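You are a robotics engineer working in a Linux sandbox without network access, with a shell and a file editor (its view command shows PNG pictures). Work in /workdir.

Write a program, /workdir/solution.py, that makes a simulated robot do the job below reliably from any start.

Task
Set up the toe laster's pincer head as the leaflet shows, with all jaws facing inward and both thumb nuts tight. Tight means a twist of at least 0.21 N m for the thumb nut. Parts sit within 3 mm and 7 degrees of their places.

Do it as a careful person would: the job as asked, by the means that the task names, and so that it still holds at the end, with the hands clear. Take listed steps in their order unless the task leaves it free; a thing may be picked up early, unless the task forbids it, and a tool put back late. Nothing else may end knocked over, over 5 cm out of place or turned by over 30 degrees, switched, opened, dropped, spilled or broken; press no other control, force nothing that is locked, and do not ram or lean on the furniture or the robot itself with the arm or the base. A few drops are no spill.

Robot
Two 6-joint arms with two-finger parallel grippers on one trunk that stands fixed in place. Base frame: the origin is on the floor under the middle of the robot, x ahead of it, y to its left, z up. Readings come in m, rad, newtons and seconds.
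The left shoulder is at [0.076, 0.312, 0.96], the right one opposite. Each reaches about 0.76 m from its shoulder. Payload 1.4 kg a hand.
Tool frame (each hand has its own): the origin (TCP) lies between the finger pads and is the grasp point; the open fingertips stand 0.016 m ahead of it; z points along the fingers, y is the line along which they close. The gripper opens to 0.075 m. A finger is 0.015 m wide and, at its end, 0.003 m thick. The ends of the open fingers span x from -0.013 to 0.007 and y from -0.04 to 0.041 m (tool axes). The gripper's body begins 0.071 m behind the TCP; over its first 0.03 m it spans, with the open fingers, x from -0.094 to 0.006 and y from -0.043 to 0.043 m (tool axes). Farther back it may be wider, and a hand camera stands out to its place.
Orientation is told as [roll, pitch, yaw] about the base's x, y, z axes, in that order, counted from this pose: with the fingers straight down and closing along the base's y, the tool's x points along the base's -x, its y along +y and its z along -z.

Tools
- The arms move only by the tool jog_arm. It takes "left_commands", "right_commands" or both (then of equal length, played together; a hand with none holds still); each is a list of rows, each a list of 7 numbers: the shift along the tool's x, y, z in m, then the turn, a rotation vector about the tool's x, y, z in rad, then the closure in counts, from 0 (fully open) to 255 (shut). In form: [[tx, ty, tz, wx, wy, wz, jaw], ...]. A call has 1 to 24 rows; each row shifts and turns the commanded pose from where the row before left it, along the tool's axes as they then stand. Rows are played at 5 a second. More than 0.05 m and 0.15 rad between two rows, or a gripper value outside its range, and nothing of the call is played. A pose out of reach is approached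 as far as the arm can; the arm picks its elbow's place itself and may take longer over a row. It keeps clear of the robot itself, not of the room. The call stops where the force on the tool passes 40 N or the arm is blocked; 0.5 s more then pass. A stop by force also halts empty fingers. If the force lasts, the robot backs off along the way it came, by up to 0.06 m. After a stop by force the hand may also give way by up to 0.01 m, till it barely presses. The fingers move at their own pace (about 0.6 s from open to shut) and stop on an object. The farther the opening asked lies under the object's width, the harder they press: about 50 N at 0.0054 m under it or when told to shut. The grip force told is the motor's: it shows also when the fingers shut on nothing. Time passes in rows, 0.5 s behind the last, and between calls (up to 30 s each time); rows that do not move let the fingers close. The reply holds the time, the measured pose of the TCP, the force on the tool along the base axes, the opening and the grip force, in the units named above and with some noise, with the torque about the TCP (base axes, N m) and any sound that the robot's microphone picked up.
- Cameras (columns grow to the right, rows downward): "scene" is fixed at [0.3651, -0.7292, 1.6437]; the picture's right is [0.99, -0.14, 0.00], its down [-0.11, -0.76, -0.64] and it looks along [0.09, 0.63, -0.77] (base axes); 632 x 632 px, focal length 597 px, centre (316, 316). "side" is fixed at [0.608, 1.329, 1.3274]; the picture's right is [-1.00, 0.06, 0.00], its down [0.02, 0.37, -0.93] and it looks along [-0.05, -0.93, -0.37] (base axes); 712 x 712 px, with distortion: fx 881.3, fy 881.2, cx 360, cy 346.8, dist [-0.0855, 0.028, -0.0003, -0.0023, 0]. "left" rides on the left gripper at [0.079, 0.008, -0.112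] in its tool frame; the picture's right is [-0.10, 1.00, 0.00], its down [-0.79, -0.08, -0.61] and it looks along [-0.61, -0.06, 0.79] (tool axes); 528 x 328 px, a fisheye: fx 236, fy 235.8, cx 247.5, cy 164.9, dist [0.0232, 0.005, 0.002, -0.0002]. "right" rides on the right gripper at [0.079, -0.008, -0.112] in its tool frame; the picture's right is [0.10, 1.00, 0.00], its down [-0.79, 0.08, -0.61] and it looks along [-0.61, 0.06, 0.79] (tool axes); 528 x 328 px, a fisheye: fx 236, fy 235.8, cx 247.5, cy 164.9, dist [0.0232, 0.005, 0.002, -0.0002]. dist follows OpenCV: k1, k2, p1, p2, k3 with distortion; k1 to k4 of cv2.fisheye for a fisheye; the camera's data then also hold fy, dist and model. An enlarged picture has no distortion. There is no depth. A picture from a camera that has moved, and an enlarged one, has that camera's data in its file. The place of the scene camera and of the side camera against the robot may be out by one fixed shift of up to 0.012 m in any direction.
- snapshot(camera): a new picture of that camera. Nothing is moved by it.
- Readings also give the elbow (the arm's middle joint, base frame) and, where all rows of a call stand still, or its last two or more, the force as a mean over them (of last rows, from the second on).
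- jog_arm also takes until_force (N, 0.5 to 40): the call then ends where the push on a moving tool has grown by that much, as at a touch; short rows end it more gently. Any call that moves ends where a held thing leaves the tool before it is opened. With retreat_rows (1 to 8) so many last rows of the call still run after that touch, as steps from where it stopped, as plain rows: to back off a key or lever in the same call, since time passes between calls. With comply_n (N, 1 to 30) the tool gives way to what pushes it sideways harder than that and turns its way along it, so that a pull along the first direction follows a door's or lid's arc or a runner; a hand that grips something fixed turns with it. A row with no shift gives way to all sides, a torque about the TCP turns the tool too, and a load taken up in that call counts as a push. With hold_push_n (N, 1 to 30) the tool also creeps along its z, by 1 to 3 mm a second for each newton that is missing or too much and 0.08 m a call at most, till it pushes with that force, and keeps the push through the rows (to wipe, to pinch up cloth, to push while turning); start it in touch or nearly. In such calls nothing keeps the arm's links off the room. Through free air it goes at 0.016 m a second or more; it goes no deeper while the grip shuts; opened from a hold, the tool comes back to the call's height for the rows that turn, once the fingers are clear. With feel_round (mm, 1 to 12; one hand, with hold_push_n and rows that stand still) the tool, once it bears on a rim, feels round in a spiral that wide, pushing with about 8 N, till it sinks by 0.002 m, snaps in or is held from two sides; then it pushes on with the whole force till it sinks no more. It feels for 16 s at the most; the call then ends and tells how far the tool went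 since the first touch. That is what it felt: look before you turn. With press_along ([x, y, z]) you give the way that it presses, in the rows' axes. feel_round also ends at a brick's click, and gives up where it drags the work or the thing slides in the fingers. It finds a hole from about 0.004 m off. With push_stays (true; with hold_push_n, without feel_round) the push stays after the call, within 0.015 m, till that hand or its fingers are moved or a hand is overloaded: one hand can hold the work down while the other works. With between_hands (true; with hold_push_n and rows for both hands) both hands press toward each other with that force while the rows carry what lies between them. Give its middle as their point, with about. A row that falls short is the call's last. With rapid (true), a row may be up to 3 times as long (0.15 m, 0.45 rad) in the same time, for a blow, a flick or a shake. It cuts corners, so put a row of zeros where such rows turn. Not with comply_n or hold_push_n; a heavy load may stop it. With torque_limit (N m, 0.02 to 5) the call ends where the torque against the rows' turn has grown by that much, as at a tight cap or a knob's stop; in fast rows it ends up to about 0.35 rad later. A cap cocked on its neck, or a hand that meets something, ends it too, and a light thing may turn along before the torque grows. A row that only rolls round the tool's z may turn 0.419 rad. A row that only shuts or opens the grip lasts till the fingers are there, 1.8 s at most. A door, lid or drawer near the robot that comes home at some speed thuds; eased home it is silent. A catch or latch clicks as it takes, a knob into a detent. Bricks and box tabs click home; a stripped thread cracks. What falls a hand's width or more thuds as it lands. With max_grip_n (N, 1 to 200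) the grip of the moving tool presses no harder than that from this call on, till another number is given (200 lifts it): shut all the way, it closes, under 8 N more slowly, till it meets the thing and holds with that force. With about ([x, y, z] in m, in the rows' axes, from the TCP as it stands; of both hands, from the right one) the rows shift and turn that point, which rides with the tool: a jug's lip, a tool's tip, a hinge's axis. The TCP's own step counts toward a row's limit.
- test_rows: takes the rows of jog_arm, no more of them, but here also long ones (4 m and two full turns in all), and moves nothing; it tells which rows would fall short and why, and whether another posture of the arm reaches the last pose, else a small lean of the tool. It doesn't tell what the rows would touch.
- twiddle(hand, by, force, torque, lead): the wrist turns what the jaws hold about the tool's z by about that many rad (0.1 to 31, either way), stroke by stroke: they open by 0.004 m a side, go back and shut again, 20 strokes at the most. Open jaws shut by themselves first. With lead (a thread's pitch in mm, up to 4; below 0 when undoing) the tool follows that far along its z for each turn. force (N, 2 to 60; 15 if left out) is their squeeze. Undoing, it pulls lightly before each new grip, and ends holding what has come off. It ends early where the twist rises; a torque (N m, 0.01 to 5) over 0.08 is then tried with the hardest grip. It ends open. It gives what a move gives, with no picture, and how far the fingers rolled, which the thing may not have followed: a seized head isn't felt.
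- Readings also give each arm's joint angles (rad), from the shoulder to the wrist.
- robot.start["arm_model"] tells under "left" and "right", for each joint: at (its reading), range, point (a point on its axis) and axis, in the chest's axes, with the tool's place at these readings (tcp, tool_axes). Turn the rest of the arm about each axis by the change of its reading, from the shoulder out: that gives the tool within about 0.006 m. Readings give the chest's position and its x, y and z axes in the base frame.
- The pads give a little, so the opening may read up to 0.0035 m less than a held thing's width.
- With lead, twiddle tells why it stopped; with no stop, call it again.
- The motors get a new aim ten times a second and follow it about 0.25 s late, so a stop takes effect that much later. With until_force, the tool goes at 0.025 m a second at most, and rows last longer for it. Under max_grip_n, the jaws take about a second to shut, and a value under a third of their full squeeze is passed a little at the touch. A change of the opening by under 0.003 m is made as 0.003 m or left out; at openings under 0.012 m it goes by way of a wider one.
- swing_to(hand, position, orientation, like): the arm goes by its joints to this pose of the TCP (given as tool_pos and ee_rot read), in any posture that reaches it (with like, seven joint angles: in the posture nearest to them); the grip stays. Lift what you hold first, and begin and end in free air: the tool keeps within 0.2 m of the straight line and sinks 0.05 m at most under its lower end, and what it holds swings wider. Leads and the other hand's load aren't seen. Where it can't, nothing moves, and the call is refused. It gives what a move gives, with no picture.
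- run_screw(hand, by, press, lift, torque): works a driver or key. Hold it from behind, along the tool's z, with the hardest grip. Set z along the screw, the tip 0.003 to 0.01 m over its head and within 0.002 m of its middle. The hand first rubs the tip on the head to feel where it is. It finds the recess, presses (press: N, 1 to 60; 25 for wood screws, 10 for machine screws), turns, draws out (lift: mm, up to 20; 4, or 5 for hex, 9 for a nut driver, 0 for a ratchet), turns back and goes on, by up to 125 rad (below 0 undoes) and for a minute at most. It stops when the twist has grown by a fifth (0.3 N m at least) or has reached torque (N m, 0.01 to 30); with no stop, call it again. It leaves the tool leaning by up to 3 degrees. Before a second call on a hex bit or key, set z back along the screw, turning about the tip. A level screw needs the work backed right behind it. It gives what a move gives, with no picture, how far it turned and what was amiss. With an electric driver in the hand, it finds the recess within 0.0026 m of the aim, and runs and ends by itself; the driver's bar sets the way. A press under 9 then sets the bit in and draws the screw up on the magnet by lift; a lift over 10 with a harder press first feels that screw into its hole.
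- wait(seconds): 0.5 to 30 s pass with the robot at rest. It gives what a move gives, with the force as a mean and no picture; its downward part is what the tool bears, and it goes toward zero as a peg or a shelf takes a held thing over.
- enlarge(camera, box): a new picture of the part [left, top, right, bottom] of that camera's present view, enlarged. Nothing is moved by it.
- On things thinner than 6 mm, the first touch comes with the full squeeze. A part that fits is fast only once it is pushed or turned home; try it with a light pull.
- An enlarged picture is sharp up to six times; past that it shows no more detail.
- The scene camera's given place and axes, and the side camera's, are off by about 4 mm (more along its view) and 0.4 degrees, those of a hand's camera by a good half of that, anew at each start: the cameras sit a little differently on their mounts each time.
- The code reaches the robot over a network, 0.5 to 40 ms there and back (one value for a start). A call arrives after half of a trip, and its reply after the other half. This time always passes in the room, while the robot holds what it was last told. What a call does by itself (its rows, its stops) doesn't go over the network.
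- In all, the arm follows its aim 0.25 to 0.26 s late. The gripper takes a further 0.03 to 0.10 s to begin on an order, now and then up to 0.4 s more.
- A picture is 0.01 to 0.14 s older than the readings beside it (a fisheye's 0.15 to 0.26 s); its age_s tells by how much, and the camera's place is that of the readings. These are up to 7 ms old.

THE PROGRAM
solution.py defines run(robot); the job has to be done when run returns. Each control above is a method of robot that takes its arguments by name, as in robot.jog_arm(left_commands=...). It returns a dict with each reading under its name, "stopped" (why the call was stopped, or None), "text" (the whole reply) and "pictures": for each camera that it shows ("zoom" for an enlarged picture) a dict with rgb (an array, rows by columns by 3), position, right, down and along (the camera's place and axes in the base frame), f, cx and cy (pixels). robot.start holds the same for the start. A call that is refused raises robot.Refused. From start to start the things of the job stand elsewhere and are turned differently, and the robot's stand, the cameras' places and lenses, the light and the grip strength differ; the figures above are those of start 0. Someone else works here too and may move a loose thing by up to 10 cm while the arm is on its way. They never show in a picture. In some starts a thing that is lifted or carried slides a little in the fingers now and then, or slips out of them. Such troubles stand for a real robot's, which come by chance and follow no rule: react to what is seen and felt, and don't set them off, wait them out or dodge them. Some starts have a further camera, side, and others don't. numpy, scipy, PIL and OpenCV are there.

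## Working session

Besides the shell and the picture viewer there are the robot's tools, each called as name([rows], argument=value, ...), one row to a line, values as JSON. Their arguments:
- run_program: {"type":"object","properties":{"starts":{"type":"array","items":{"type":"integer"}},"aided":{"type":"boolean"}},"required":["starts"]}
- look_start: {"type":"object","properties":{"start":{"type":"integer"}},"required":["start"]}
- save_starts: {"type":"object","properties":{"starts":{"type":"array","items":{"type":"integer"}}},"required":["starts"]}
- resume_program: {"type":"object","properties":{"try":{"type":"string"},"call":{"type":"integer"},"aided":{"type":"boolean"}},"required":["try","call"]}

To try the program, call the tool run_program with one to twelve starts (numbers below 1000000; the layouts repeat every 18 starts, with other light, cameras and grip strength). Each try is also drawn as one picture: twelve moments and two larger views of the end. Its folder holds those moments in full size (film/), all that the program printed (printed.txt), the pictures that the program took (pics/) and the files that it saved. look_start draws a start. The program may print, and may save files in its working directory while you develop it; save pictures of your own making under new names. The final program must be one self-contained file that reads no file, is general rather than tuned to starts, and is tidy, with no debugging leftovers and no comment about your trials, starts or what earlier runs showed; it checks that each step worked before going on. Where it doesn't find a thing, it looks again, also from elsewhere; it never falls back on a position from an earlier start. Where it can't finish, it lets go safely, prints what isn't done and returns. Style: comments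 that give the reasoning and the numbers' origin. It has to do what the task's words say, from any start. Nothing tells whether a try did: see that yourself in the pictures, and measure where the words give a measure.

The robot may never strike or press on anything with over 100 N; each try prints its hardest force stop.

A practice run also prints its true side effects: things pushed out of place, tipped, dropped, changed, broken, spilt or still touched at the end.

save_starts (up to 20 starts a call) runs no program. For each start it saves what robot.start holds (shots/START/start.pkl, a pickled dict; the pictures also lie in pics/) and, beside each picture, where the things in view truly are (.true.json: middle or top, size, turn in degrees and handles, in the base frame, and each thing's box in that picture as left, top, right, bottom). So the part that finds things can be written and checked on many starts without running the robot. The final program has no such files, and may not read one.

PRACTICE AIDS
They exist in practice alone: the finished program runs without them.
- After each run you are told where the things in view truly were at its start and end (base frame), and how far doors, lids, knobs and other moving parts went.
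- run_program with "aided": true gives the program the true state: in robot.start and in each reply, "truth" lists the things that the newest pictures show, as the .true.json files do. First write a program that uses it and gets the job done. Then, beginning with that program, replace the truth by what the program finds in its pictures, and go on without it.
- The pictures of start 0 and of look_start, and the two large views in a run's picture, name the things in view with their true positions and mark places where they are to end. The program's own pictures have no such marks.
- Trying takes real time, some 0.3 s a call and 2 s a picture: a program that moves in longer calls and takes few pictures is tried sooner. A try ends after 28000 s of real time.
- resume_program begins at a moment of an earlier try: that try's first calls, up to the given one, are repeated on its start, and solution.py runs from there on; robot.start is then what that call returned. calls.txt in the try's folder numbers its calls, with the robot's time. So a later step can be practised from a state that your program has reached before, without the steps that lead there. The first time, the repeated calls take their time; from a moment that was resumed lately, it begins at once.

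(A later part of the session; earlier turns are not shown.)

```bash
cd /workdir; cat src/e_kit.py
```

```text
# ================================================================ kinds of things

def ramp(x, zero, one):
    return np.clip((x - zero) / (one - zero), 0, 1)


# How much a pixel has a thing's colour, told against the bench so that a camera's cast drops out:
# a is the logarithm of red over green, b of green over blue, and light of the brightness.
COLOURS = {
    'red': lambda a, b, light: ramp(a, 0.2, 0.45) * ramp(b, 0.25, 0.05),
    'yellow': lambda a, b, light: ramp(b, 0.15, 0.4) * ramp(a, -0.4, -0.25),
    'green': lambda a, b, light: ramp(a, -0.2, -0.35) * ramp(b, -0.25, -0.1),
    'cream': lambda a, b, light: ramp(light, 0.15, 0.35) * ramp(a, 0, -0.06) * ramp(a, -0.3, -0.2) * ramp(b - 1.7 * a, -0.05, 0.05),
    'wood': lambda a, b, light: ramp(a + b, 0.04, 0.11) * ramp(a + b, 0.4, 0.28) * ramp(light, -0.15, 0),
    'black': lambda a, b, light: ramp(light, -0.3, -0.6) * ramp(a, -0.4, -0.25) * ramp(b, 0.25, 0.1) * ramp(a + b, -0.8, -0.6),
    'white': lambda a, b, light: ramp(light, 0.1, 0.4) * ramp(b, -0.03, -0.12),
    'bench': lambda a, b, light: ramp(np.hypot(a, b), 0.1, 0.06),
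    'blue': lambda a, b, light: ramp(a + b, -0.6, -0.9) * ramp(b, -0.3, -0.5),
}


class Kind:
    """pinches: where two opposite faces can be gripped, as (middle, axis, width in mm, dislike).
    turns: in how many turns about its z it looks and fits alike."""

    def __init__(self, name, solid, colour, pinches=(), turns=1):
        self.name, self.solid, self.colour = name, solid, colour
        self.alike = np.array([level(0, 0, 0, 360 * k / turns) for k in range(turns)])
        self.grips = Grips(solid, pinches) if pinches else None
        self.rests = resting_poses(solid) if pinches else [np.eye(4)]
        painted = np.vstack([p.corners for p in solid.prisms if p.painted])
        self.patch_middle = (painted.min(0) + painted.max(0)) / 2
        self.patch_area = ConvexHull(painted).area / 4      # the mean shadow of a convex body
        # All attitudes, some 20 degrees apart; a spiral spreads a hundred evenly over the sphere.
        up, around = np.linspace(0.99, -0.99, 100), 2.4 * np.arange(100)
        if turns > 2:
            up, around = np.cos(np.arange(10, 180, 12) * DEG), 0
        ups = np.c_[np.sqrt(1 - up ** 2) * np.cos(around), np.sqrt(1 - up ** 2) * np.sin(around), up]
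        self.askew = self.turned([frame(swing_onto(u, EZ)) for u in ups], 20) if pinches else []

    def turned(self, rests, step):
        """These poses in all turns about the vertical that differ, `step` degrees apart."""
        return [level(0, 0, 0, turn) @ T for T in rests
                for turn in np.arange(0, 360 / (len(self.alike) if abs(T[2, 2]) > 0.999 else 1), step)]


def resting_poses(solid):
    """The ways a solid can lie on a level top at height zero, upright first."""
    weight = solid.skin(2).mean(0)
    hull, poses, downs = ConvexHull(solid.corners), [np.eye(4)], [-EZ]
    planes = hull.equations
    for plane in planes[np.argsort(-(planes[:, :3] @ weight + planes[:, 3]))]:
        foot = weight - (plane[:3] @ weight + plane[3]) * plane[:3]
        if (planes[:, :3] @ foot + planes[:, 3]).max() < 1e-6 and (np.array(downs) @ plane[:3]).max() < np.cos(40 * DEG):
            downs.append(plane[:3])
            R = swing_onto(plane[:3], -EZ)
            poses.append(frame(R, [*(-R @ weight)[:2], -plane[3]]))
    return poses


class Grips:
    """All the ways to hold a solid: the tool's pose in its frame, the opening, and a dislike."""

    def __init__(self, solid, pinches):
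        # Where on the pads (tool x and z) the pinch lies. The nearer to their end at z = 16 mm, the less
        # of them bears; only their very corners reach a flat thing on the bench at a slant.
        spots = [(-1, 2, 0), (-1, 8, 0.25), (0.5, 13, 0.7)]
        if np.ptp(solid.corners[:, 2]) < 18 * MM:
            spots += [(4.5, 14, 0.9), (-3.5, 14, 0.9)]
        skin, rows = solid.skin(2), []
        heights, backs = np.array(FINGER)[::-1, :2].T * MM
        for middle, axis, width, dislike in pinches:
            middle, axis = np.array(middle) * MM, unit(np.array(axis, float))
            down = unit(axis[2] * axis - EZ) if abs(axis[2]) < 0.9 else EX
            for y in (axis, -axis):
                for pitch in np.arange(0, 360, 10) * DEG:
                    R = rot(y * pitch) @ np.array([np.cross(y, down), y, down]).T
                    for across, ahead, shallow in spots:
                        T = frame(R, middle - R @ np.array([across, 0, ahead]) * MM)
                        px, py, pz = apply(inv(T), skin).T
                        between = (pz < 18 * MM) & (px < 10 * MM) & (px > np.interp(pz, heights, backs) - 2 * MM)
                        palm = (pz < -50 * MM) & (px < 14 * MM) & (px > -101 * MM) & (abs(py) < 47 * MM)
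                        camera = (pz < -100 * MM) & (px < 110 * MM) & (abs(py) < 26 * MM)
                        if abs(py[between]).max() < (width / 2 + 1.5) * MM and not (palm | camera).any():
                            rows.append((T, width * MM, dislike + shallow))
        self.poses, self.widths, self.dislikes = (np.array(column) for column in zip(*rows))
        self.in_hand = np.zeros(len(rows), bool)

    def and_also(self, pose, width):
        more = copy.copy(self)
        more.poses, more.widths, more.dislikes = np.vstack([self.poses, [pose]]), np.r_[self.widths, width], np.r_[self.dislikes, 0]
        more.in_hand = np.r_[self.in_hand, True]
        return more


def pincer_kind(name, width, colour):
    lean = 21.5 * DEG   # the mean of the jaws' front and back faces
    return Kind(name, pincer_solid(width - 0.2), colour,
                [((5, 0, 59), EY, width, 0), ((-1, 0, 59), EY, width, 0.3), ((0, 0, 38), EY, 16, 0.3),
                 ((0, 0, 38), EX, 17.6, 0.4), ((3.7, 0, 57), (np.cos(lean), 0, -np.sin(lean)), 17.5, 0.8)])


HEAD = Kind('head', head_solid(), 'blue')
LEAFLET = Kind('leaflet', leaflet_solid(), 'white')
TOE = pincer_kind('toe pincer', 26, 'red')
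CORNER = pincer_kind('corner pincer', 20, 'yellow')
SIDE = pincer_kind('side pincer', 16, 'black')
PINCERS = TOE, CORNER, SIDE
PAD = Kind('insole pad', pad_solid(), 'cream',
           [((-8, 0, 10), EY, 47.5, 0), ((-8, 0, 14), EY, 47.5, 0.2), ((14, 0, 10), EZ, 20, 0)])
GUIDE = Kind('last guide', guide_solid(), 'yellow',
             [((-2, 0, 24), EY, 54, 0), ((0, 0, 13), EX, 28, 0.2), ((0, 0, 10), EZ, 20, 0.5)])
PLATE = Kind('wiper plate', plate_solid(), 'green',
             [((26, -8, 5), EY, 48, 0), ((112.5, -35.9, 5), (0.626, 0.78, 0), 50.3, 0.2)])
NUT = Kind('thumb nut', nut_solid(), 'yellow', [((0, 0, 10.5), EY, 29.6, 0)], turns=24)
HOLDER = Kind('pincer holder', holder_solid(), 'wood', turns=2)
COLOUR_OF = {kind.solid: kind.colour for kind in (HEAD, LEAFLET, TOE, CORNER, SIDE, PAD, GUIDE, PLATE, NUT, HOLDER)}
IN_HOLDER = 6       # mm from the bench to the foot of a pincer in a holder


class Seat:
    """A part's place in the head's frame. Heights over it, in mm: depth, where the part first touches;
    entered, under which it has surely gone in; stands, where it is left when let go."""

    def __init__(self, kind, pose, depth, entered, stands=0):
        self.kind, self.pose = kind, pose
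        self.depth, self.entered, self.stands = depth * MM, entered * MM, stands * MM
        self.thing, self.tight = None, False

    @property
    def done(self):
        return self.thing is not None and (self.tight or self.kind is not NUT)

    def goal(self, head):
        """Where the part is to be let go."""
        return shifted(head @ self.pose, self.stands * EZ)

    def holds(self, pose):
        """Is that pose within the task's 3 mm and 7 degrees, less what the camera may err by? A nut may
        be anywhere along its stud until it is tight."""
        miss = min((gap(pose, self.pose @ turn, self.kind.solid.middle) for turn in self.kind.alike), key=lambda m: norm(m[3:]))
        if self.kind is NUT:
            miss[2], miss[5] = miss[2] if self.tight else max(miss[2] - self.stands, 0), 0
        return norm(miss[:3]) < 2.2 * MM and norm(miss[3:]) < 5.5 * DEG


def leaflet_steps():
    pincers = [Seat(kind, level(x, y, 12, turn + 180), 18, 13)
               for kind, (x, y, turn) in zip([TOE] + [CORNER] * 2 + [SIDE] * 4, SOCKETS)]
    turned_over = frame(np.diag([1.0, -1, -1]), (0, 0, 10 * MM))
    # A plate meets its stud at 19 mm and its pin at 13; a nut goes 2 mm onto the stud before the thread bites.
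    return (pincers + [Seat(PAD, level(-4, 0, 50), 13, 9), Seat(GUIDE, level(-95, 0, 40), 13, 9),
                       Seat(PLATE, level(-38, 112, 88), 19, 9), Seat(PLATE, level(-38, -112, 88) @ turned_over, 19, 9)]
            + [Seat(NUT, level(-38, y, 98), 9, 8, 7) for y in (112, -112)])


class Thing:
    def __init__(self, kind, pose):
        self.kind, self.pose, self.seat = kind, pose, None

    @property
    def middle(self):
        return apply(self.pose, self.kind.solid.middle)
```

```bash
cd /workdir; cat src/f_plan.py
```

```text
# ================================================================ planning

class Relief:
    """The heights of all that stands on the bench, on a 2 mm grid. What is clear of it is also free
    to rise straight up."""

    CELL, ORIGIN, SHAPE = 2 * MM, np.array([-0.2, -1.0]), (700, 1000)
    # Margins beside and above things, in mm: four for work among the parts, and one for travel.
    BARE, TIGHT, FAIR, AMPLE, TRAVEL = (0, 1.4), (2, 1.4), (4, 1.4), (8, 1.4), (16, 14)

    def __init__(self, solids, floor=BENCH):
        self.heights = np.full(self.SHAPE, floor, np.float32)
        for solid, T in [(TRUNK, np.eye(4))] + solids:
            P = apply(T, solid.skin(1.5 if solid.radius < 0.22 else 2.5))
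            np.maximum.at(self.heights.ravel(), self.cells(P), P[:, 2].astype(np.float32))
        self.swollen = {}

    def cells(self, P):
        i = ((P[..., 0] - self.ORIGIN[0]) / self.CELL).astype(np.int32).clip(0, self.SHAPE[0] - 1)
        j = ((P[..., 1] - self.ORIGIN[1]) / self.CELL).astype(np.int32).clip(0, self.SHAPE[1] - 1)
        return i * self.SHAPE[1] + j

    def over(self, P):
        """How high the points are over what lies below them."""
        return P[..., 2] - self.heights.ravel()[self.cells(P)]

    def clear(self, P, margin):
        """Are all the points (along the last axis but one) that far from everything?"""
        if margin not in self.swollen:
            disc = cv2.getStructuringElement(cv2.MORPH_ELLIPSE, (margin[0] + 1,) * 2)
            self.swollen[margin] = cv2.dilate(self.heights, disc).ravel() + margin[1] * MM
        return (P[..., 2] > self.swollen[margin][self.cells(P)]).all(-1)

    def hides(self, point, eyes):
        """For a stack of eyes: is the line of sight to the point cut off?"""
        line = np.linspace(0.08, 0.7, 20)[:, None] * (eyes - point)[:, None] + point
        return (self.over(line) < 0).any(-1)


def swollen_skin(solid, step, by):
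    return np.vstack([P + by * MM * np.sign(P - P.mean(0)) for P in (p.skin(step * MM) for p in solid.prisms)])


# The arm as points: dense at the fingertips, sparse and with some mm to spare farther up.
FINGER_POINTS = np.vstack([p.skin(step * MM) for p, step in zip(FINGERS[1].prisms, (4, 5, 8, 11, 14, 20))])
HAND_POINTS = np.vstack([swollen_skin(PALM, 16, 3), swollen_skin(HAND_CAMERA, 10, 3)])
WRIST_POINTS, FOREARM_POINTS = swollen_skin(WRIST, 25, 6), swollen_skin(FOREARM, 45, 6)


def arm_points(arm, joints, opening, load=None):
    """For a stack of postures: points all over the arm and on its load (points in the tool frame)."""
    frames = arm.links(joints)
    T = frames[5] @ FLANGE
    aside = np.reshape(opening, (-1, 1, 1)) / 2 * T[:, None, :3, 1]
    parts = [apply(T, FINGER_POINTS) + aside, apply(T, FINGER_POINTS * [1, -1, 1]) - aside, apply(T, HAND_POINTS),
             apply(frames[4], WRIST_POINTS), apply(frames[2], FOREARM_POINTS)]
    return np.concatenate(parts + ([] if load is None else [apply(T, load)]), 1)


def backed(T, by):
    """The tool pose drawn back along its fingers."""
    return shifted(T, -by * T[..., :3, 2])


APPROACH = 0.045        # the fingers come in along their length from this far off
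LIFT = 0.03             # a part rises by this much before it goes sideways: sockets are 18 mm deep
TO_PICK, TO_LET_GO = 0.011, 0.006    # how much wider than the part the fingers stand
STOP_COST = 3.0         # a stop on the bench is worth as much as a grip that is poor in every way


def grip_costs(arm, kind, grips, pose, relief, spare, among=None):
    """What each grip (columns) costs on a thing at that pose or at those alike (rows), with the fingers
    `spare` wider than it; inf where it can't be done."""
    tools = (pose @ kind.alike)[:, None] @ grips.poses
    costs = np.full(tools.shape[:2], np.inf)
    possible = tools[..., 2, 2] < -0.25
    k = np.nonzero(possible if among is None else possible & among)
    ways = [tools[k], backed(tools[k], APPROACH / 3), backed(tools[k], APPROACH), shifted(tools[k], LIFT * EZ)]
    joints = arm.joints_for(np.array(ways))
    slack = arm.slack(joints).min(0, initial=9)
    tilt = np.arccos(-ways[0][:, 2, 2].clip(-1, 1))
    cost = grips.dislikes[k[1]] + 0.6 * (tilt / (45 * DEG)) ** 2 + 1.2 * ramp(slack, 0.35, 0.05) ** 2
    cost += 1.5 * relief.hides(apply(pose, kind.solid.middle), apply(ways[2], arm.mount[None, :3, 3])[:, 0])
    for failed in arm.failures:
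        cost += 1.5 * (norm(ways[0][:, :3, 3] - failed[:3, 3]) < 0.04) * ramp((ways[0] * failed)[:, :3, :3].sum((1, 2)), 2.6, 3)
    opening = np.minimum(grips.widths[k[1]] + spare, OPEN)
    for some in np.array_split(np.flatnonzero(slack > 0.06), len(slack) // 300 + 1):
        P = np.concatenate([arm_points(arm, q[some], opening[some]) for q in joints[:3]], 1)
        # A grip that the hand has already is not given up for a graze.
        kept = some[grips.in_hand[k[1][some]] & relief.clear(P, (0, -1.5))]
        costs[k[0][kept], k[1][kept]] = cost[kept] + 4
        for margin, extra in ((Relief.BARE, 3), (Relief.TIGHT, 1.2), (Relief.FAIR, 0.4), (Relief.AMPLE, 0)):
            ok = relief.clear(P, margin)
            some, P = some[ok], P[ok]
            costs[k[0][some], k[1][some]] = cost[some] + extra
    return costs


class Move:
    """One pick and place: the thing, taken as lying at `start`, goes to `end` in that grip."""

    def __init__(self, cost, arm, thing, grip, width, start, end, last):
        self.cost, self.arm, self.thing, self.grip, self.width = cost, arm, thing, grip, width
        self.start, self.end, self.last = start, end, last


def plan(arms, thing, goal, relief, stops=(), by_a_stop=False):
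    """The first move of the cheapest way to the goal, by up to three of the stops; None if there is none.
    A thing that is in a hand starts out in the grip that it has."""
    kind, grips = thing.kind, thing.kind.grips
    holding = [arm for arm in arms if arm.load is thing]
    if holding:
        grips = grips.and_also(inv(holding[0].grip), holding[0].held_width)
    count = len(grips.poses)

    def both_arms(pose, spare, among=None):
        among = [None] * len(arms) if among is None else among.reshape(len(arms), count)
        costs = np.hstack([grip_costs(arm, kind, grips, pose, relief, spare, some) for arm, some in zip(arms, among)])
        return costs.min(0), (pose @ kind.alike)[costs.argmin(0)]

    if holding:
        first, starts = np.full(len(arms) * count, np.inf), [thing.pose] * len(arms) * count
        first[(arms.index(holding[0]) + 1) * count - 1] = 0
    else:
        first, starts = both_arms(thing.pose, TO_PICK)
    last, ends = both_arms(goal, TO_LET_GO)
    last = 1.5 * last       # the seat is where precision counts
    options = [(first + last + (np.inf if by_a_stop else 0), ends, True)]
    if len(stops) and np.isfinite(first).any() and np.isfinite(last).any():
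        for among in (np.isfinite(first) | np.isfinite(last), None):
            at, poses = map(np.array, zip(*[both_arms(stop, TO_PICK, among) for stop in stops]))
            onward = (at + last).min(1)
            for _ in range(2):
                onward = np.minimum(onward, STOP_COST + (at + (at + onward[:, None]).min(0)).min(1))
            options += [(first + at[n] + STOP_COST + onward[n], poses[n], False) for n in range(len(stops))]
            if min(option[0].min() for option in options) < np.inf:
                break
    costs, poses, is_last = min(options, key=lambda option: option[0].min())
    g = costs.argmin()
    if costs[g] < np.inf:
        return Move(costs[g], arms[g // count], thing, grips.poses[g % count], grips.widths[g % count], starts[g], poses[g], is_last)
    return None


def plan_stroke(arms, nut, relief):
    """The arm, and the tool's poses in the nut's frame, for the longest easy clockwise stroke."""
    best = (-np.inf, None, None)
    steps = len(NUT.alike)
    for arm in arms:
        costs = grip_costs(arm, NUT, NUT.grips, nut, relief, TO_PICK)
        for length in range(4, steps // 2 + 1):      # 165 degrees at most: that fits in one call
            runs = (np.arange(steps)[:, None] - np.arange(length)) % steps
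            worth = 1.5 * np.log(length - 1) - costs[runs].max(1)
            k, g = np.unravel_index(worth.argmax(), worth.shape)
            if worth[k, g] > best[0]:
                best = (worth[k, g], arm, NUT.alike[runs[k]] @ NUT.grips.poses[g])
    return best[1:]


def stops_for(thing, relief, ground, goal):
    """Poses on free bench, within the outline `ground`, in which the thing could be put down for a new grip."""
    solid = thing.kind.solid
    grid = np.mgrid[0.2:0.7:0.02, -0.45:0.45:0.02].reshape(2, -1).T
    grid = grid[inside(grid, ground, np.roll(ground, -1, 0))]
    radius = norm((solid.corners - solid.middle)[:, :2]).max()
    taken = relief.heights > BENCH + 2 * MM
    room = cv2.distanceTransform((~taken).astype(np.uint8), cv2.DIST_L2, 3).ravel()[relief.cells(grid)] * relief.CELL
    lying = thing.pose[2, 2] * goal[2, 2] < 0.9
    need = solid.radius if lying else radius
    # Best are spots that both arms reach with ease, and then those on the way to the goal.
    reach = np.array([norm(grid - shoulder(side)[:2]) for side in MIRROR])
    cramped = 0.15 * ramp(room, need + 0.06, need + 0.015) + 9 * (room < need + 0.015)
    spots = []
    for far in [reach.max(0)] * 3 + [abs(r - 0.36) + 0.3 * norm(grid - goal[:2, 3]) for r in reach]:
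        cost = far + cramped + sum(9 * (norm(grid - spot) < 0.06) for spot in spots)
        if cost.min() < 9:
            spots.append(grid[cost.argmin()])
    rests = thing.kind.rests if lying else [max(thing.kind.rests, key=lambda T: T[2, :3] @ goal[2, :3])]
    poses = thing.kind.turned(rests, 45 if lying else 20)
    return [shifted(T, np.r_[spot - apply(T, solid.middle)[:2], BENCH]) for spot in spots for T in poses]


def free(arm, joints, relief, margin, opening=None):
    """For a stack of postures: are the arm and its load that far from everything?"""
    load = None if arm.load is None else apply(arm.grip, arm.load.kind.solid.skin(7))
    return relief.clear(arm_points(arm, joints, arm.width if opening is None else opening, load), margin)


def ways_out(arm, joints, relief, opening=None):
    """(length, postures) of the ways from that posture up out of the clutter."""
    T, ways = arm.tool_at(joints), []
    inward = unit((shoulder(arm.side) - T[:3, 3]) * [1, 1, 0])
    steps = np.arange(0, 0.24, 0.012)
    # Straight up is safe by the relief's nature. At full stretch the arm has to draw in or tip up instead.
    paths = [arm.joints_for(np.array([shifted(T, h * d) for h in steps]))
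             for d in (EZ, unit(EZ + 0.5 * inward), unit(EZ + 1.5 * inward), -T[:3, 2])]
    paths.append(joints - np.outer(steps / 0.5, np.eye(6)[1]))
    for n, path in enumerate(paths):
        path = path[:np.argmin(np.r_[True, arm.slack(path[1:]) > 0.02, False])]
        if n:
            path = path[:np.argmin(np.r_[True, free(arm, path, relief, Relief.FAIR)[1:], False])]
        clear = np.flatnonzero(free(arm, path, relief, Relief.TRAVEL, opening))
        ways += [(steps[k] + 0.03 * (n > 0), path[:k + 1]) for k in clear[::2]]
    return sorted(ways, key=lambda way: way[0])


# The posture the arms start in, but for the swing about the shoulder: high and drawn in.
TUCKED = np.array([0, 0.09, 1.645, 1.4, np.pi / 2, 0])


def tucked(swing):
    return np.r_[swing, TUCKED[1:]]


def route(arm, goal, relief):
    """Postures that lead to the goal: up out of the clutter, across with room to spare, and down."""
    ups, downs = ways_out(arm, arm.joints, relief), ways_out(arm, goal, relief)
    pairs = sorted(((a[0] + b[0], a[1], b[1]) for a in ups for b in downs), key=lambda pair: pair[0])
    for drawn_in in (False, True):
        for _, up, down in pairs[:30] + pairs[30::len(pairs) // 60 + 1]:
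            corners = [up[-1], down[-1]]
            if drawn_in:
                corners[1:1] = [np.r_[q[0], TUCKED[1:4], q[4:]] for q in corners]
            across = np.vstack([np.linspace(a, b, int(abs(b - a).max() / 0.03) + 2) for a, b in zip(corners, corners[1:])])
            if all(free(arm, some, relief, Relief.TRAVEL).all() for some in (across[::8], across)):
                return np.vstack([up, across, down[::-1]])
    return None
```

```bash
cd /workdir; cat src/h_job.py
```

```text
# ================================================================ the job

class Setback(Exception):
    """A step did not work out; the job looks at how things stand and plans anew."""


GRIP_FORCE = 50         # N, to carry a part
TIGHT = 0.33            # N m over the idle reading: the 0.21 asked for, and four times the readings' noise
PITCH = 1.25 * MM       # the studs are M8


class Job:
    def __init__(self, robot):
        self.robot, self.world = robot, World(robot)
        self.arms = self.world.arms
        self.rng = np.random.default_rng(0)
        self.gauge = None
        self.homes = {arm: self.home_for(arm) for arm in self.arms}

    # ---- getting about

    def home_for(self, arm):
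        """The posture to wait in: swung outward, to where it hides least of the bench from the scene camera."""
        bench = np.mgrid[0.2:0.75:0.03, -0.6:0.6:0.03, BENCH:1].reshape(3, -1).T
        eye = self.world.cameras[0].pose[:3, 3]
        return min((tucked(swing) for swing in (-1.15, -1.5, -1.85, -2.2, -0.8)),
                   key=lambda joints: hidden(bench, eye, arm.body(joints)).sum() // 8)

    def relief(self, but=None, wary=False):
        return Relief(self.world.solids(but), UNKNOWN if wary else BENCH)

    def travel(self, arm, joints, relief):
        arm.take_bearings()
        path = None if joints is None else route(arm, joints, relief)
        if path is None:
            raise Setback(f'no way for the {arm.side} arm')
        if not arm.follow(path, 0.04):
            raise Setback(f'{arm.side} arm stopped: {arm.reply["stopped"]}')

    def rise(self, arm, relief):
        """Up to where the fingers have room to open all the way."""
        arm.take_bearings()
        ways = ways_out(arm, arm.joints, relief, OPEN)
        if ways and len(ways[0][1]) > 1 and not arm.follow(ways[0][1], 0.03):
            raise Setback(f'{arm.side} arm stopped: {arm.reply["stopped"]}')

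    def park(self, but=None, wary=False):
        for arm in self.arms:
            if arm is not but and abs(arm.joints - self.homes[arm]).max() > 0.15:
                self.travel(arm, self.homes[arm], self.relief(wary=wary))

    def viewpoints(self, arm, target, near, far, relief):
        """Postures, clear of everything, in which the hand camera has the target in its middle."""
        n = 800
        R = (Rotation.from_rotvec(self.rng.normal(0, 0.45, (n, 3)) * [1, 1, 0])
             * Rotation.from_rotvec(np.outer(self.rng.uniform(-np.pi, np.pi, n), EZ))).as_matrix() @ DOWN
        T = np.tile(np.eye(4), (n, 1, 1))
        T[:, :3, :3] = R
        # Aimed a little above the picture's middle, where the fingers are not in the way.
        ahead = apply(arm.mount, np.outer(self.rng.uniform(near, far, n), unit(np.array([0, -0.25, 1]))))
        T[:, :3, 3] = target - (R @ ahead[..., None])[..., 0]
        joints = arm.joints_for(T)
        joints = joints[(arm.slack(joints) > 0.15) & (R[:, 2, 2] < -0.4)]
        return joints[free(arm, joints, relief, (30, 30))]

    def go_and_look(self, target, radius, near, far):
        """A hand camera's picture of that place, steeply from above; each call finds another viewpoint."""
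        relief, plain = self.relief(wary=True), self.relief()
        for arm in sorted(self.arms, key=lambda arm: norm(target - shoulder(arm.side))):
            joints = self.viewpoints(arm, target, near, far, relief)
            eyes = (arm.tool_at(joints) @ arm.mount)[:, :3, 3]
            costs = 2 * plain.hides(target, eyes) - unit(eyes - target)[:, 2] + self.rng.uniform(0, 0.3, len(eyes))
            if len(joints):
                self.park(but=arm, wary=True)
                self.travel(arm, joints[costs.argmin()], relief)
                return arm.look(target, radius)
        return None

    # ---- taking stock

    def cameras_in_turn(self):
        """For the head and the leaflet, which are large: the fixed cameras, first as things are and then
        with the arms out of their way, and at last the hand cameras, turned to the bench's middle."""
        yield from self.world.cameras
        self.park(wary=True)
        yield from self.world.cameras
        for arm in self.arms:
            self.park(but=arm, wary=True)
            self.travel(arm, tucked(0.5), self.relief(wary=True))
            yield arm

    def find_fixtures(self):
        world, best = self.world, Fit(np.eye(4))
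        for camera in self.cameras_in_turn():
            best = max(best, world.find_head(camera), key=lambda fit: fit.match)
            if best.match > 0.65:
                break
        if best.match < 0.4:
            raise Setback('the pincer head is nowhere to be seen')
        world.head = Thing(HEAD, frame(rot_z(heading(best.pose)), (*best.pose[:2, 3], BENCH)))
        # Till it is seen, the leaflet is taken to stand as near as it could: against the head's back.
        world.leaflet = Thing(LEAFLET, world.head.pose @ level(140, 0, 0))
        world.things = [world.head, world.leaflet]
        for camera in self.cameras_in_turn():
            if world.sight_leaflet(camera):
                break

    def gauge_arm(self, arm):
        """Looks at the head from postures as unlike each other as can be; tells how many bore fruit."""
        world, relief = self.world, self.relief(wary=True)
        self.park(but=arm, wary=True)
        choice = self.viewpoints(arm, world.head.middle, 0.22, 0.4, relief)
        tour = [choice[norm(choice - choice.mean(0)).argmin()]] if len(choice) else []
        while 0 < len(tour) < 9:
            tour.append(choice[norm(choice[:, None] - np.array(tour)).min(1).argmax()])
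        seen = 0
        while tour:
            joints = tour.pop(norm(np.array(tour) - arm.joints).argmin() if seen else 0)
            try:
                self.travel(arm, joints, relief)
            except Setback:
                continue
            view = arm.look(world.head.middle, 0.19)
            # The readings may be 6 degrees out: some 50 mm at this distance.
            fit = view and world.sight_head(view, *((60, 8) if seen == 0 else (30, 4) if seen < 3 else (12, 1.5)))
            if fit and fit.match > 0.4:
                seen += 1
                self.gauge.add(arm, view, fit)
                world.head.pose = self.gauge.head
                view.pose = arm.tool @ arm.camera_on_tool()
                world.learn_bench_colour(view)
        return seen

    def survey(self):
        world = self.world
        self.find_fixtures()
        self.gauge = Gauge(self.arms, world.head.pose, HEAD.solid.middle)
        for arm in self.arms:
            seen = self.gauge_arm(arm)
            if seen < 6 and seen + self.gauge_arm(arm) < 4:
                raise Setback(f'the {arm.side} arm could not be gauged')
        self.park(wary=True)
        for camera in world.cameras:
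            world.anchor(camera)
        any(world.sight_leaflet(camera) for camera in world.cameras)
        self.search()

    def search(self):
        """Looks for all that is missing: with the scene camera, and then close up from place to place."""
        world = self.world
        from_afar = int(bool(world.leads))
        for look in range(15):
            if not world.missing():
                break
            try:
                # Where a thing was lost is looked at first: only a hand camera can tell how it has fallen.
                if look == from_afar:
                    self.park(wary=True)
                    view = world.cameras[0].whole()
                else:
                    view = self.go_and_look(world.likeliest_place(), 0.2, 0.22, 0.32)
            except Setback:
                continue
            if view:
                world.scan(view)
        world.leads = []

    def recheck(self):
        """Forgets the loose things that are plainly no longer where they were."""
        world = self.world
        self.park(wary=True)
        for thing in [t for t in world.things if t.kind not in (HEAD, LEAFLET) and not t.seat]:
            fit = world.sight(world.cameras[0], thing)
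            if fit.score < SURE and world.in_plain_view(world.cameras[0], thing):
                world.forget(thing)

    # ---- choosing

    def ways(self, things, seat, by_a_stop=False):
        """The first move of the best way to bring one of the things to the seat, or None."""
        world, goal = self.world, seat.goal(self.world.head.pose)
        reliefs = {thing: self.relief(thing) for thing in things}
        moves = [] if by_a_stop else [plan(self.arms, thing, goal, reliefs[thing]) for thing in things]
        # A stop can't win against a direct move that costs less than the stop and two fair grips.
        if min([move.cost for move in moves if move], default=np.inf) > STOP_COST + 1.5:
            moves += [plan(self.arms, thing, goal, relief, stops_for(thing, relief, world.ground(), goal), by_a_stop)
                      for thing, relief in reliefs.items()]
        return min(filter(None, moves), key=lambda move: move.cost, default=None)

    def choose(self, seat):
        goal = self.world.head.pose @ seat.pose
        things = [t for t in self.world.things if t.kind is seat.kind and not t.seat]
        # A plate that lies the wrong way up for this side is the other side's.
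        things = [t for t in things if seat.kind is not PLATE or t.pose[2, 2] * goal[2, 2] > 0] or things
        if not things:
            raise Setback(f'no {seat.kind.name} is to be seen')
        move = self.ways(things, seat)
        if move is None:
            raise Setback(f'no grip takes the {seat.kind.name} to its place')
        return move

    # ---- picking

    def pick(self, move):
        arm, thing, world = move.arm, move.thing, self.world
        kind, relief = thing.kind, self.relief()
        thing.pose = move.start
        self.park(but=arm)
        self.rise(arm, relief)
        arm.open_to(move.width + TO_PICK)
        self.travel(arm, arm.solve(backed(thing.pose @ move.grip, APPROACH), 0), relief)
        fit = world.sight(arm, thing, all_turns=True)
        if fit.score < SURE:
            world.forget(thing)
            raise Setback(f'the {kind.name} is not where it was')
        moved, thing.pose = gap(fit.pose, thing.pose, kind.solid.middle), fit.pose
        if norm(moved[:3]) > 12 * MM or norm(moved[3:]) > 12 * DEG:
            raise Setback(f'the {kind.name} lies otherwise than was thought')
        tool = thing.pose @ move.grip
        if norm(moved[:3]) > 2 * MM or norm(moved[3:]) > 2 * DEG:
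            arm.line(backed(tool, APPROACH - 0.008), rest=0)
        there = arm.line(shifted(tool, 2 * MM * EZ))
        if there:
            arm.settle(tool, (0, 0, 0.01), within=1.2, care=(1, 1, 1), tries=4)
            there = norm(gap(tool, arm.tool)[:3]) < 5 * MM
        if there:
            arm.open_to(0, max_grip_n=GRIP_FORCE)
        # The pads give, so that the opening reads some 1.5 mm less than the part.
        if not there or abs(arm.width + 1.5 * MM - move.width) > 4 * MM:
            arm.take_bearings()
            arm.open_to(max(arm.width, move.width) + TO_PICK)
            arm.line(backed(arm.tool, APPROACH))
            raise Setback(f'the fingers missed the {kind.name}')
        # Shutting squares the part up between the pads.
        grip, pinch = inv(arm.tool) @ thing.pose, apply(move.grip, (0, 0, 0.008))
        square = Rotation.from_matrix(swing_onto(grip[:3, :3] @ move.grip[:3, 1], EY)).as_rotvec()
        arm.grip = nudged(grip, np.r_[0, -apply(grip, pinch)[1], 0, square], apply(grip, pinch))
        arm.load, arm.held_width = thing, move.width
        if not arm.line(shifted(arm.tool, LIFT * EZ)):
            raise Setback(f'the {kind.name} did not come up')

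    def sight_load(self, arm):
        """How the load sits in the fingers. Between the pads it can only slide and swing."""
        if not arm.still_holds():
            raise Setback(f'the {arm.load.kind.name} has slipped out')
        thing, tool, world = arm.load, arm.tool, self.world
        kind, T = thing.kind, tool @ arm.grip
        middle = apply(T, kind.solid.middle)
        view = arm.look(middle, kind.solid.radius + 0.015)
        if view is None:
            return
        prior = leeway([2.5, 0.7, 2.5], [1, 4, 1], tool[:3, :3], tool[:3, 3] - middle)
        screens = world.screens(view, thing)
        fit = world.judge(view, kind, refine([view], kind.solid, T, prior, screens, 3), screens)
        if fit.score < 0.55:
            slides = [nudged(arm.grip, np.array([x * MM, 0, z * MM, 0, swing * DEG, 0]), 0.008 * EZ)
                      for x in (-5, 0, 5) for z in (-5, 0, 5, 10) for swing in range(-36, 37, 6)]
            slid = world.spot(view, kind, list(tool @ np.array(slides)), 1.5, thing, prior)
            fit = slid if slid.score > 1.15 * fit.score else fit
        if fit.score > 0.15:
            arm.grip = inv(tool) @ fit.pose

    # ---- placing

    def let_go(self, arm, pose, spare):
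        thing, tool = arm.load, arm.tool
        arm.open_to(arm.held_width + spare)
        thing.pose, arm.load = pose, None
        arm.take_bearings()
        if not arm.line(backed(tool, APPROACH)):
            arm.line(shifted(tool, LIFT * EZ))

    def put_down(self, move):
        arm = move.arm
        self.travel(arm, arm.solve(shifted(move.end, LIFT * EZ) @ inv(arm.grip), 0), self.relief())
        self.sight_load(arm)
        tool = move.end @ inv(arm.grip)
        if not arm.line(shifted(tool, 4 * MM * EZ)):
            raise Setback(f'the {move.thing.kind.name} could not be put down')
        arm.settle(shifted(tool, 3 * MM * EZ), arm.grip[:3, 3], within=1.5, tries=3)
        arm.line(shifted(arm.tool, (tool[2, 3] - arm.tool[2, 3] - 1 * MM) * EZ))
        self.let_go(arm, shifted(move.end, (arm.tool @ arm.grip - move.end)[:3, 3] * [1, 1, 0]), TO_PICK)

    def head_nearby(self, arm):
        """The head's pose as this hand has it here, which takes out what the gauge left over."""
        view = arm.look(apply(arm.tool, (0.01, 0, 0.05)), 0.13)
        fit = self.world.sight_head(view, 1.5, 0.3)
        return fit.pose if fit.match > 0.3 else self.world.head.pose

    def insert(self, move, seat):
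        """Brings the part over its seat by eye and lowers it; where it stands on the rim instead of going
        in, lifts it and tries again, farther and farther round the place that it seemed to be."""
        arm, world = move.arm, self.world
        place, head = inv(world.head.pose) @ shifted(move.end, -seat.stands * EZ), world.head.pose

        def tool_for(height, aside=np.zeros(6)):
            return nudged(shifted(head @ place, height * EZ), aside) @ inv(arm.grip)

        def miss():
            return gap(arm.tool @ arm.grip, head @ place)

        self.travel(arm, arm.solve(tool_for(seat.depth + 12 * MM), 0), self.relief())
        for trial in range(10):
            # A sunflower's pattern covers the ground evenly; the chamfers forgive about 1.5 mm.
            r = np.sqrt(max(trial - 1, 0))
            aside = r * np.array([np.cos(2.4 * trial) * MM, np.sin(2.4 * trial) * MM, 0, 0, 0, (-1) ** trial * 0.7 * DEG])
            for height, within in ((4 * MM, 1.2), (2 * MM, 0.7)):
                self.sight_load(arm)
                head = self.head_nearby(arm)
                goal = tool_for(seat.depth + height, aside)
                if not free(arm, arm.joints_for(goal)[None], Relief(world.solids(), BENCH), Relief.BARE)[0] and trial:
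                    raise Setback(f'the {seat.kind.name} has slid too far in the fingers')
                if norm(gap(goal, arm.tool)[:3]) > 5 * MM and not arm.line(goal):
                    raise Setback(f'the {seat.kind.name} did not get over its place')
                arm.settle(goal, arm.grip[:3, 3], within)
            arm.sink(tool_for(seat.entered - 3 * MM, aside), arm.grip[:3, 3])
            self.sight_load(arm)
            head = self.head_nearby(arm)
            if miss()[2] < seat.entered and norm(miss()[:2]) < 2.5 * MM and norm(miss()[3:]) < 8 * DEG:
                break
            arm.take_bearings()
            arm.line(shifted(arm.tool, (seat.depth + 6 * MM - miss()[2]) * EZ))
        else:
            raise Setback(f'the {seat.kind.name} does not go into its place')
        if seat.kind is NUT:
            self.start_thread(arm, head @ place)
        else:
            arm.line(shifted(arm.tool, -(miss()[2] + 0.5 * MM) * EZ), pace=0.008)
        self.let_go(arm, move.end, TO_LET_GO)
        self.inspect(move.thing, seat, arm)

    def inspect(self, thing, seat, arm=None):
        """Is the part in its seat? Where the first look leaves a doubt, looks again from elsewhere."""
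        world, kind = self.world, thing.kind
        radius, place, fit = max(kind.solid.radius + 0.02, 0.09), world.head.pose @ seat.pose, Fit(thing.pose)
        for look in range(3):
            view = arm.look(thing.middle, radius) if arm and not look else self.go_and_look(thing.middle, radius, 0.16, 0.26)
            if view is None:
                continue
            head = world.sight_head(view, 1.5, 0.3)
            if head.match > 0.3:
                view.pose = world.head.pose @ inv(head.pose) @ view.pose
            # Once on its peg or in its socket, it can only be too high or, a pincer, face the wrong way.
            screens = world.screens(view, thing)
            fit = max((world.judge(view, kind, refine([view], kind.solid, shifted(place @ level(0, 0, 0, turn), height * MM * EZ),
                                                      leeway([0.3, 0.3, 4], 1), screens), screens)
                       for turn in (0, 180)[:1 + (kind in PINCERS)] for height in (0, 3, 6, 10, 14)), key=lambda fit: fit.match)
            thing.pose = fit.pose if fit.match > 0.5 else thing.pose
            if fit.match > 0.5 and fit.points > 40 and seat.holds(inv(world.head.pose) @ fit.pose):
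                thing.seat, seat.thing = seat, thing
                return
        thing.seat = seat.thing = None
        seat.tight = False
        if fit.match < 0.5:
            world.forget(thing)
        raise Setback(f'the {kind.name} does not sit in its place')

    # ---- the thumb nuts

    def start_thread(self, arm, nut):
        """Up to half a turn in the grip that brought the nut, so that it is on the thread when let go."""
        path = arm.joints_for(np.array([nudged(arm.tool, np.array([0, 0, -MM, 0, 0, -a * DEG]), nut[:3, 3]) for a in range(0, 181, 10)]))
        path = path[:np.argmin(np.r_[arm.slack(path) > 0.1, False])]
        points = [arm_points(arm, arm.joints_for(backed(arm.tool_at(path), by)), arm.width + TO_LET_GO) for by in (-MM, APPROACH)]
        fine = np.isfinite(points[1]).all((1, 2)) & self.relief().clear(np.nan_to_num(np.concatenate(points, 1)), Relief.TIGHT)
        path = path[:np.argmin(np.r_[fine, False])]
        if len(path) > 1:
            arm.follow(path, 0.02, torque_limit=0.2)

    def tighten(self, seat):
        """Runs the nut down stroke by stroke in a light grip, which slips before the thread could strip."""
        world, thing, width = self.world, seat.thing, NUT.grips.widths[0]
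        arm, stroke = plan_stroke(self.arms, world.head.pose @ seat.pose, self.relief(thing))
        if arm is None:
            raise Setback('no hand can turn the thumb nut')
        height = max((inv(world.head.pose @ seat.pose) @ thing.pose)[2, 3], 0)
        self.park(but=arm)
        self.rise(arm, self.relief())
        arm.open_to(width + TO_PICK)
        self.travel(arm, arm.solve(backed(shifted(world.head.pose @ seat.pose, height * EZ) @ stroke[0], APPROACH), 0), self.relief())
        nut = self.head_nearby(arm) @ seat.pose
        sweep = (len(stroke) - 1) / len(NUT.alike)
        if not arm.line(shifted(nut, height * EZ) @ stroke[0]):
            raise Setback('the fingers did not get to the thumb nut')
        # A turn and a half more than the height calls for leaves room for strokes that fall short.
        for _ in range(int((height / PITCH + 1.5) / sweep) + 4):
            path = arm.joints_for(shifted(nut, height * EZ) @ stroke)
            self.grip_nut(arm, path[0], 30)
            ran_free = arm.follow(path, 0.031, rest=0, torque_limit=0.15)
            height = max(height - PITCH * sweep * ran_free, 0)
            self.turn_back(arm, path)
            if (not ran_free or height == 0) and self.prove_tight(arm, nut @ stroke[0], nut[:3, 3], height):
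                seat.tight = True
                break
        arm.line(backed(arm.tool, APPROACH))
        self.inspect(thing, seat, arm)
        if not seat.tight:
            raise Setback('the thumb nut has not come tight')

    @staticmethod
    def grip_nut(arm, joints, force):
        arm.settle(arm.tool_at(joints), (0, 0, 0.008), within=1.2, tries=3)
        arm.open_to(0, max_grip_n=force)
        if abs(arm.width + 1.5 * MM - NUT.grips.widths[0]) > 4 * MM:
            arm.open_to(NUT.grips.widths[0] + TO_PICK)
            arm.line(backed(arm.tool, APPROACH))
            raise Setback('the thumb nut is not on its stud')

    @staticmethod
    def turn_back(arm, path):
        arm.open_to(NUT.grips.widths[0] + TO_PICK)
        arm.take_bearings()
        if not arm.follow(path[norm(path - arm.joints).argmin()::-1], 0.031, rest=0):
            raise Setback(f'{arm.side} arm stopped: {arm.reply["stopped"]}')

    def prove_tight(self, arm, tool, axis, height):
        """Turns on by 2 degrees at a time, and reads the twist against that of the same turn with open
        fingers, which is the joints' friction. Lets go at once where it is enough."""
        path = arm.joints_for(np.array([nudged(tool, np.array([0, 0, height, 0, 0, -a * DEG]), axis) for a in range(0, 45, 2)]))

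        def twist(k):
            arm.play([arm.aim + path[k] - path[k - 1]], rest=0)
            return arm.reply[arm.side + '_torque'][2]
        idle = np.mean([twist(k) for k in range(1, 5)][1:])
        arm.open_to(0, max_grip_n=45)
        for k in range(5, len(path)):
            if twist(k) - idle > TIGHT:
                arm.open_to(NUT.grips.widths[0] + TO_PICK)
                return True
        self.turn_back(arm, path)
        return False

    # ---- the whole

    def advance(self, seat):
        """One move toward having the seat done."""
        if seat.thing:
            return self.tighten(seat)
        arm = next((arm for arm in self.arms if arm.load), None)
        if arm is None:
            move = self.choose(seat)
            arm = move.arm
            arm.trying = move.start @ move.grip
            self.pick(move)
        self.sight_load(arm)
        move = self.ways([arm.load], seat)
        if move is None:
            raise Setback(f'the {seat.kind.name} is held in a way that leads nowhere')
        arm.trying = move.end @ move.grip
        if move.last:
            self.insert(move, seat)
        else:
            self.put_down(move)

    def recover(self):
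        world = self.world
        for arm in self.arms:
            if arm.trying is not None:
                arm.failures.append(arm.trying)
            arm.trying = None
            if arm.load:
                arm.rest()
                arm.load.pose = arm.tool @ arm.grip
                if not arm.still_holds():
                    world.forget(arm.load)
                    arm.load = None
        if not any(arm.load for arm in self.arms):
            self.recheck()
            self.search()

    def fill(self, seat):
        for _ in range(14):
            try:
                self.advance(seat)
            except Setback as setback:
                print(f'Setback: {setback}.')
                try:
                    self.recover()
                except Setback as another:
                    print(f'Setback: {another}.')
            for arm in self.arms:
                arm.trying = None
            if seat.done:
                return
        raise Setback(f'the {seat.kind.name} could not be set in its place')

    def run(self):
        try:
            self.survey()
            for seat in self.world.seats:
                self.fill(seat)
        except Setback as setback:
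            print(f'Giving up: {setback}.')
        self.park()
        undone = [seat.kind.name for seat in self.world.seats if not seat.done]
        print('Not done: ' + ', '.join(undone) + '.' if undone else 'The head is set up and both thumb nuts are tight.')


def run(robot):
    Job(robot).run()
```

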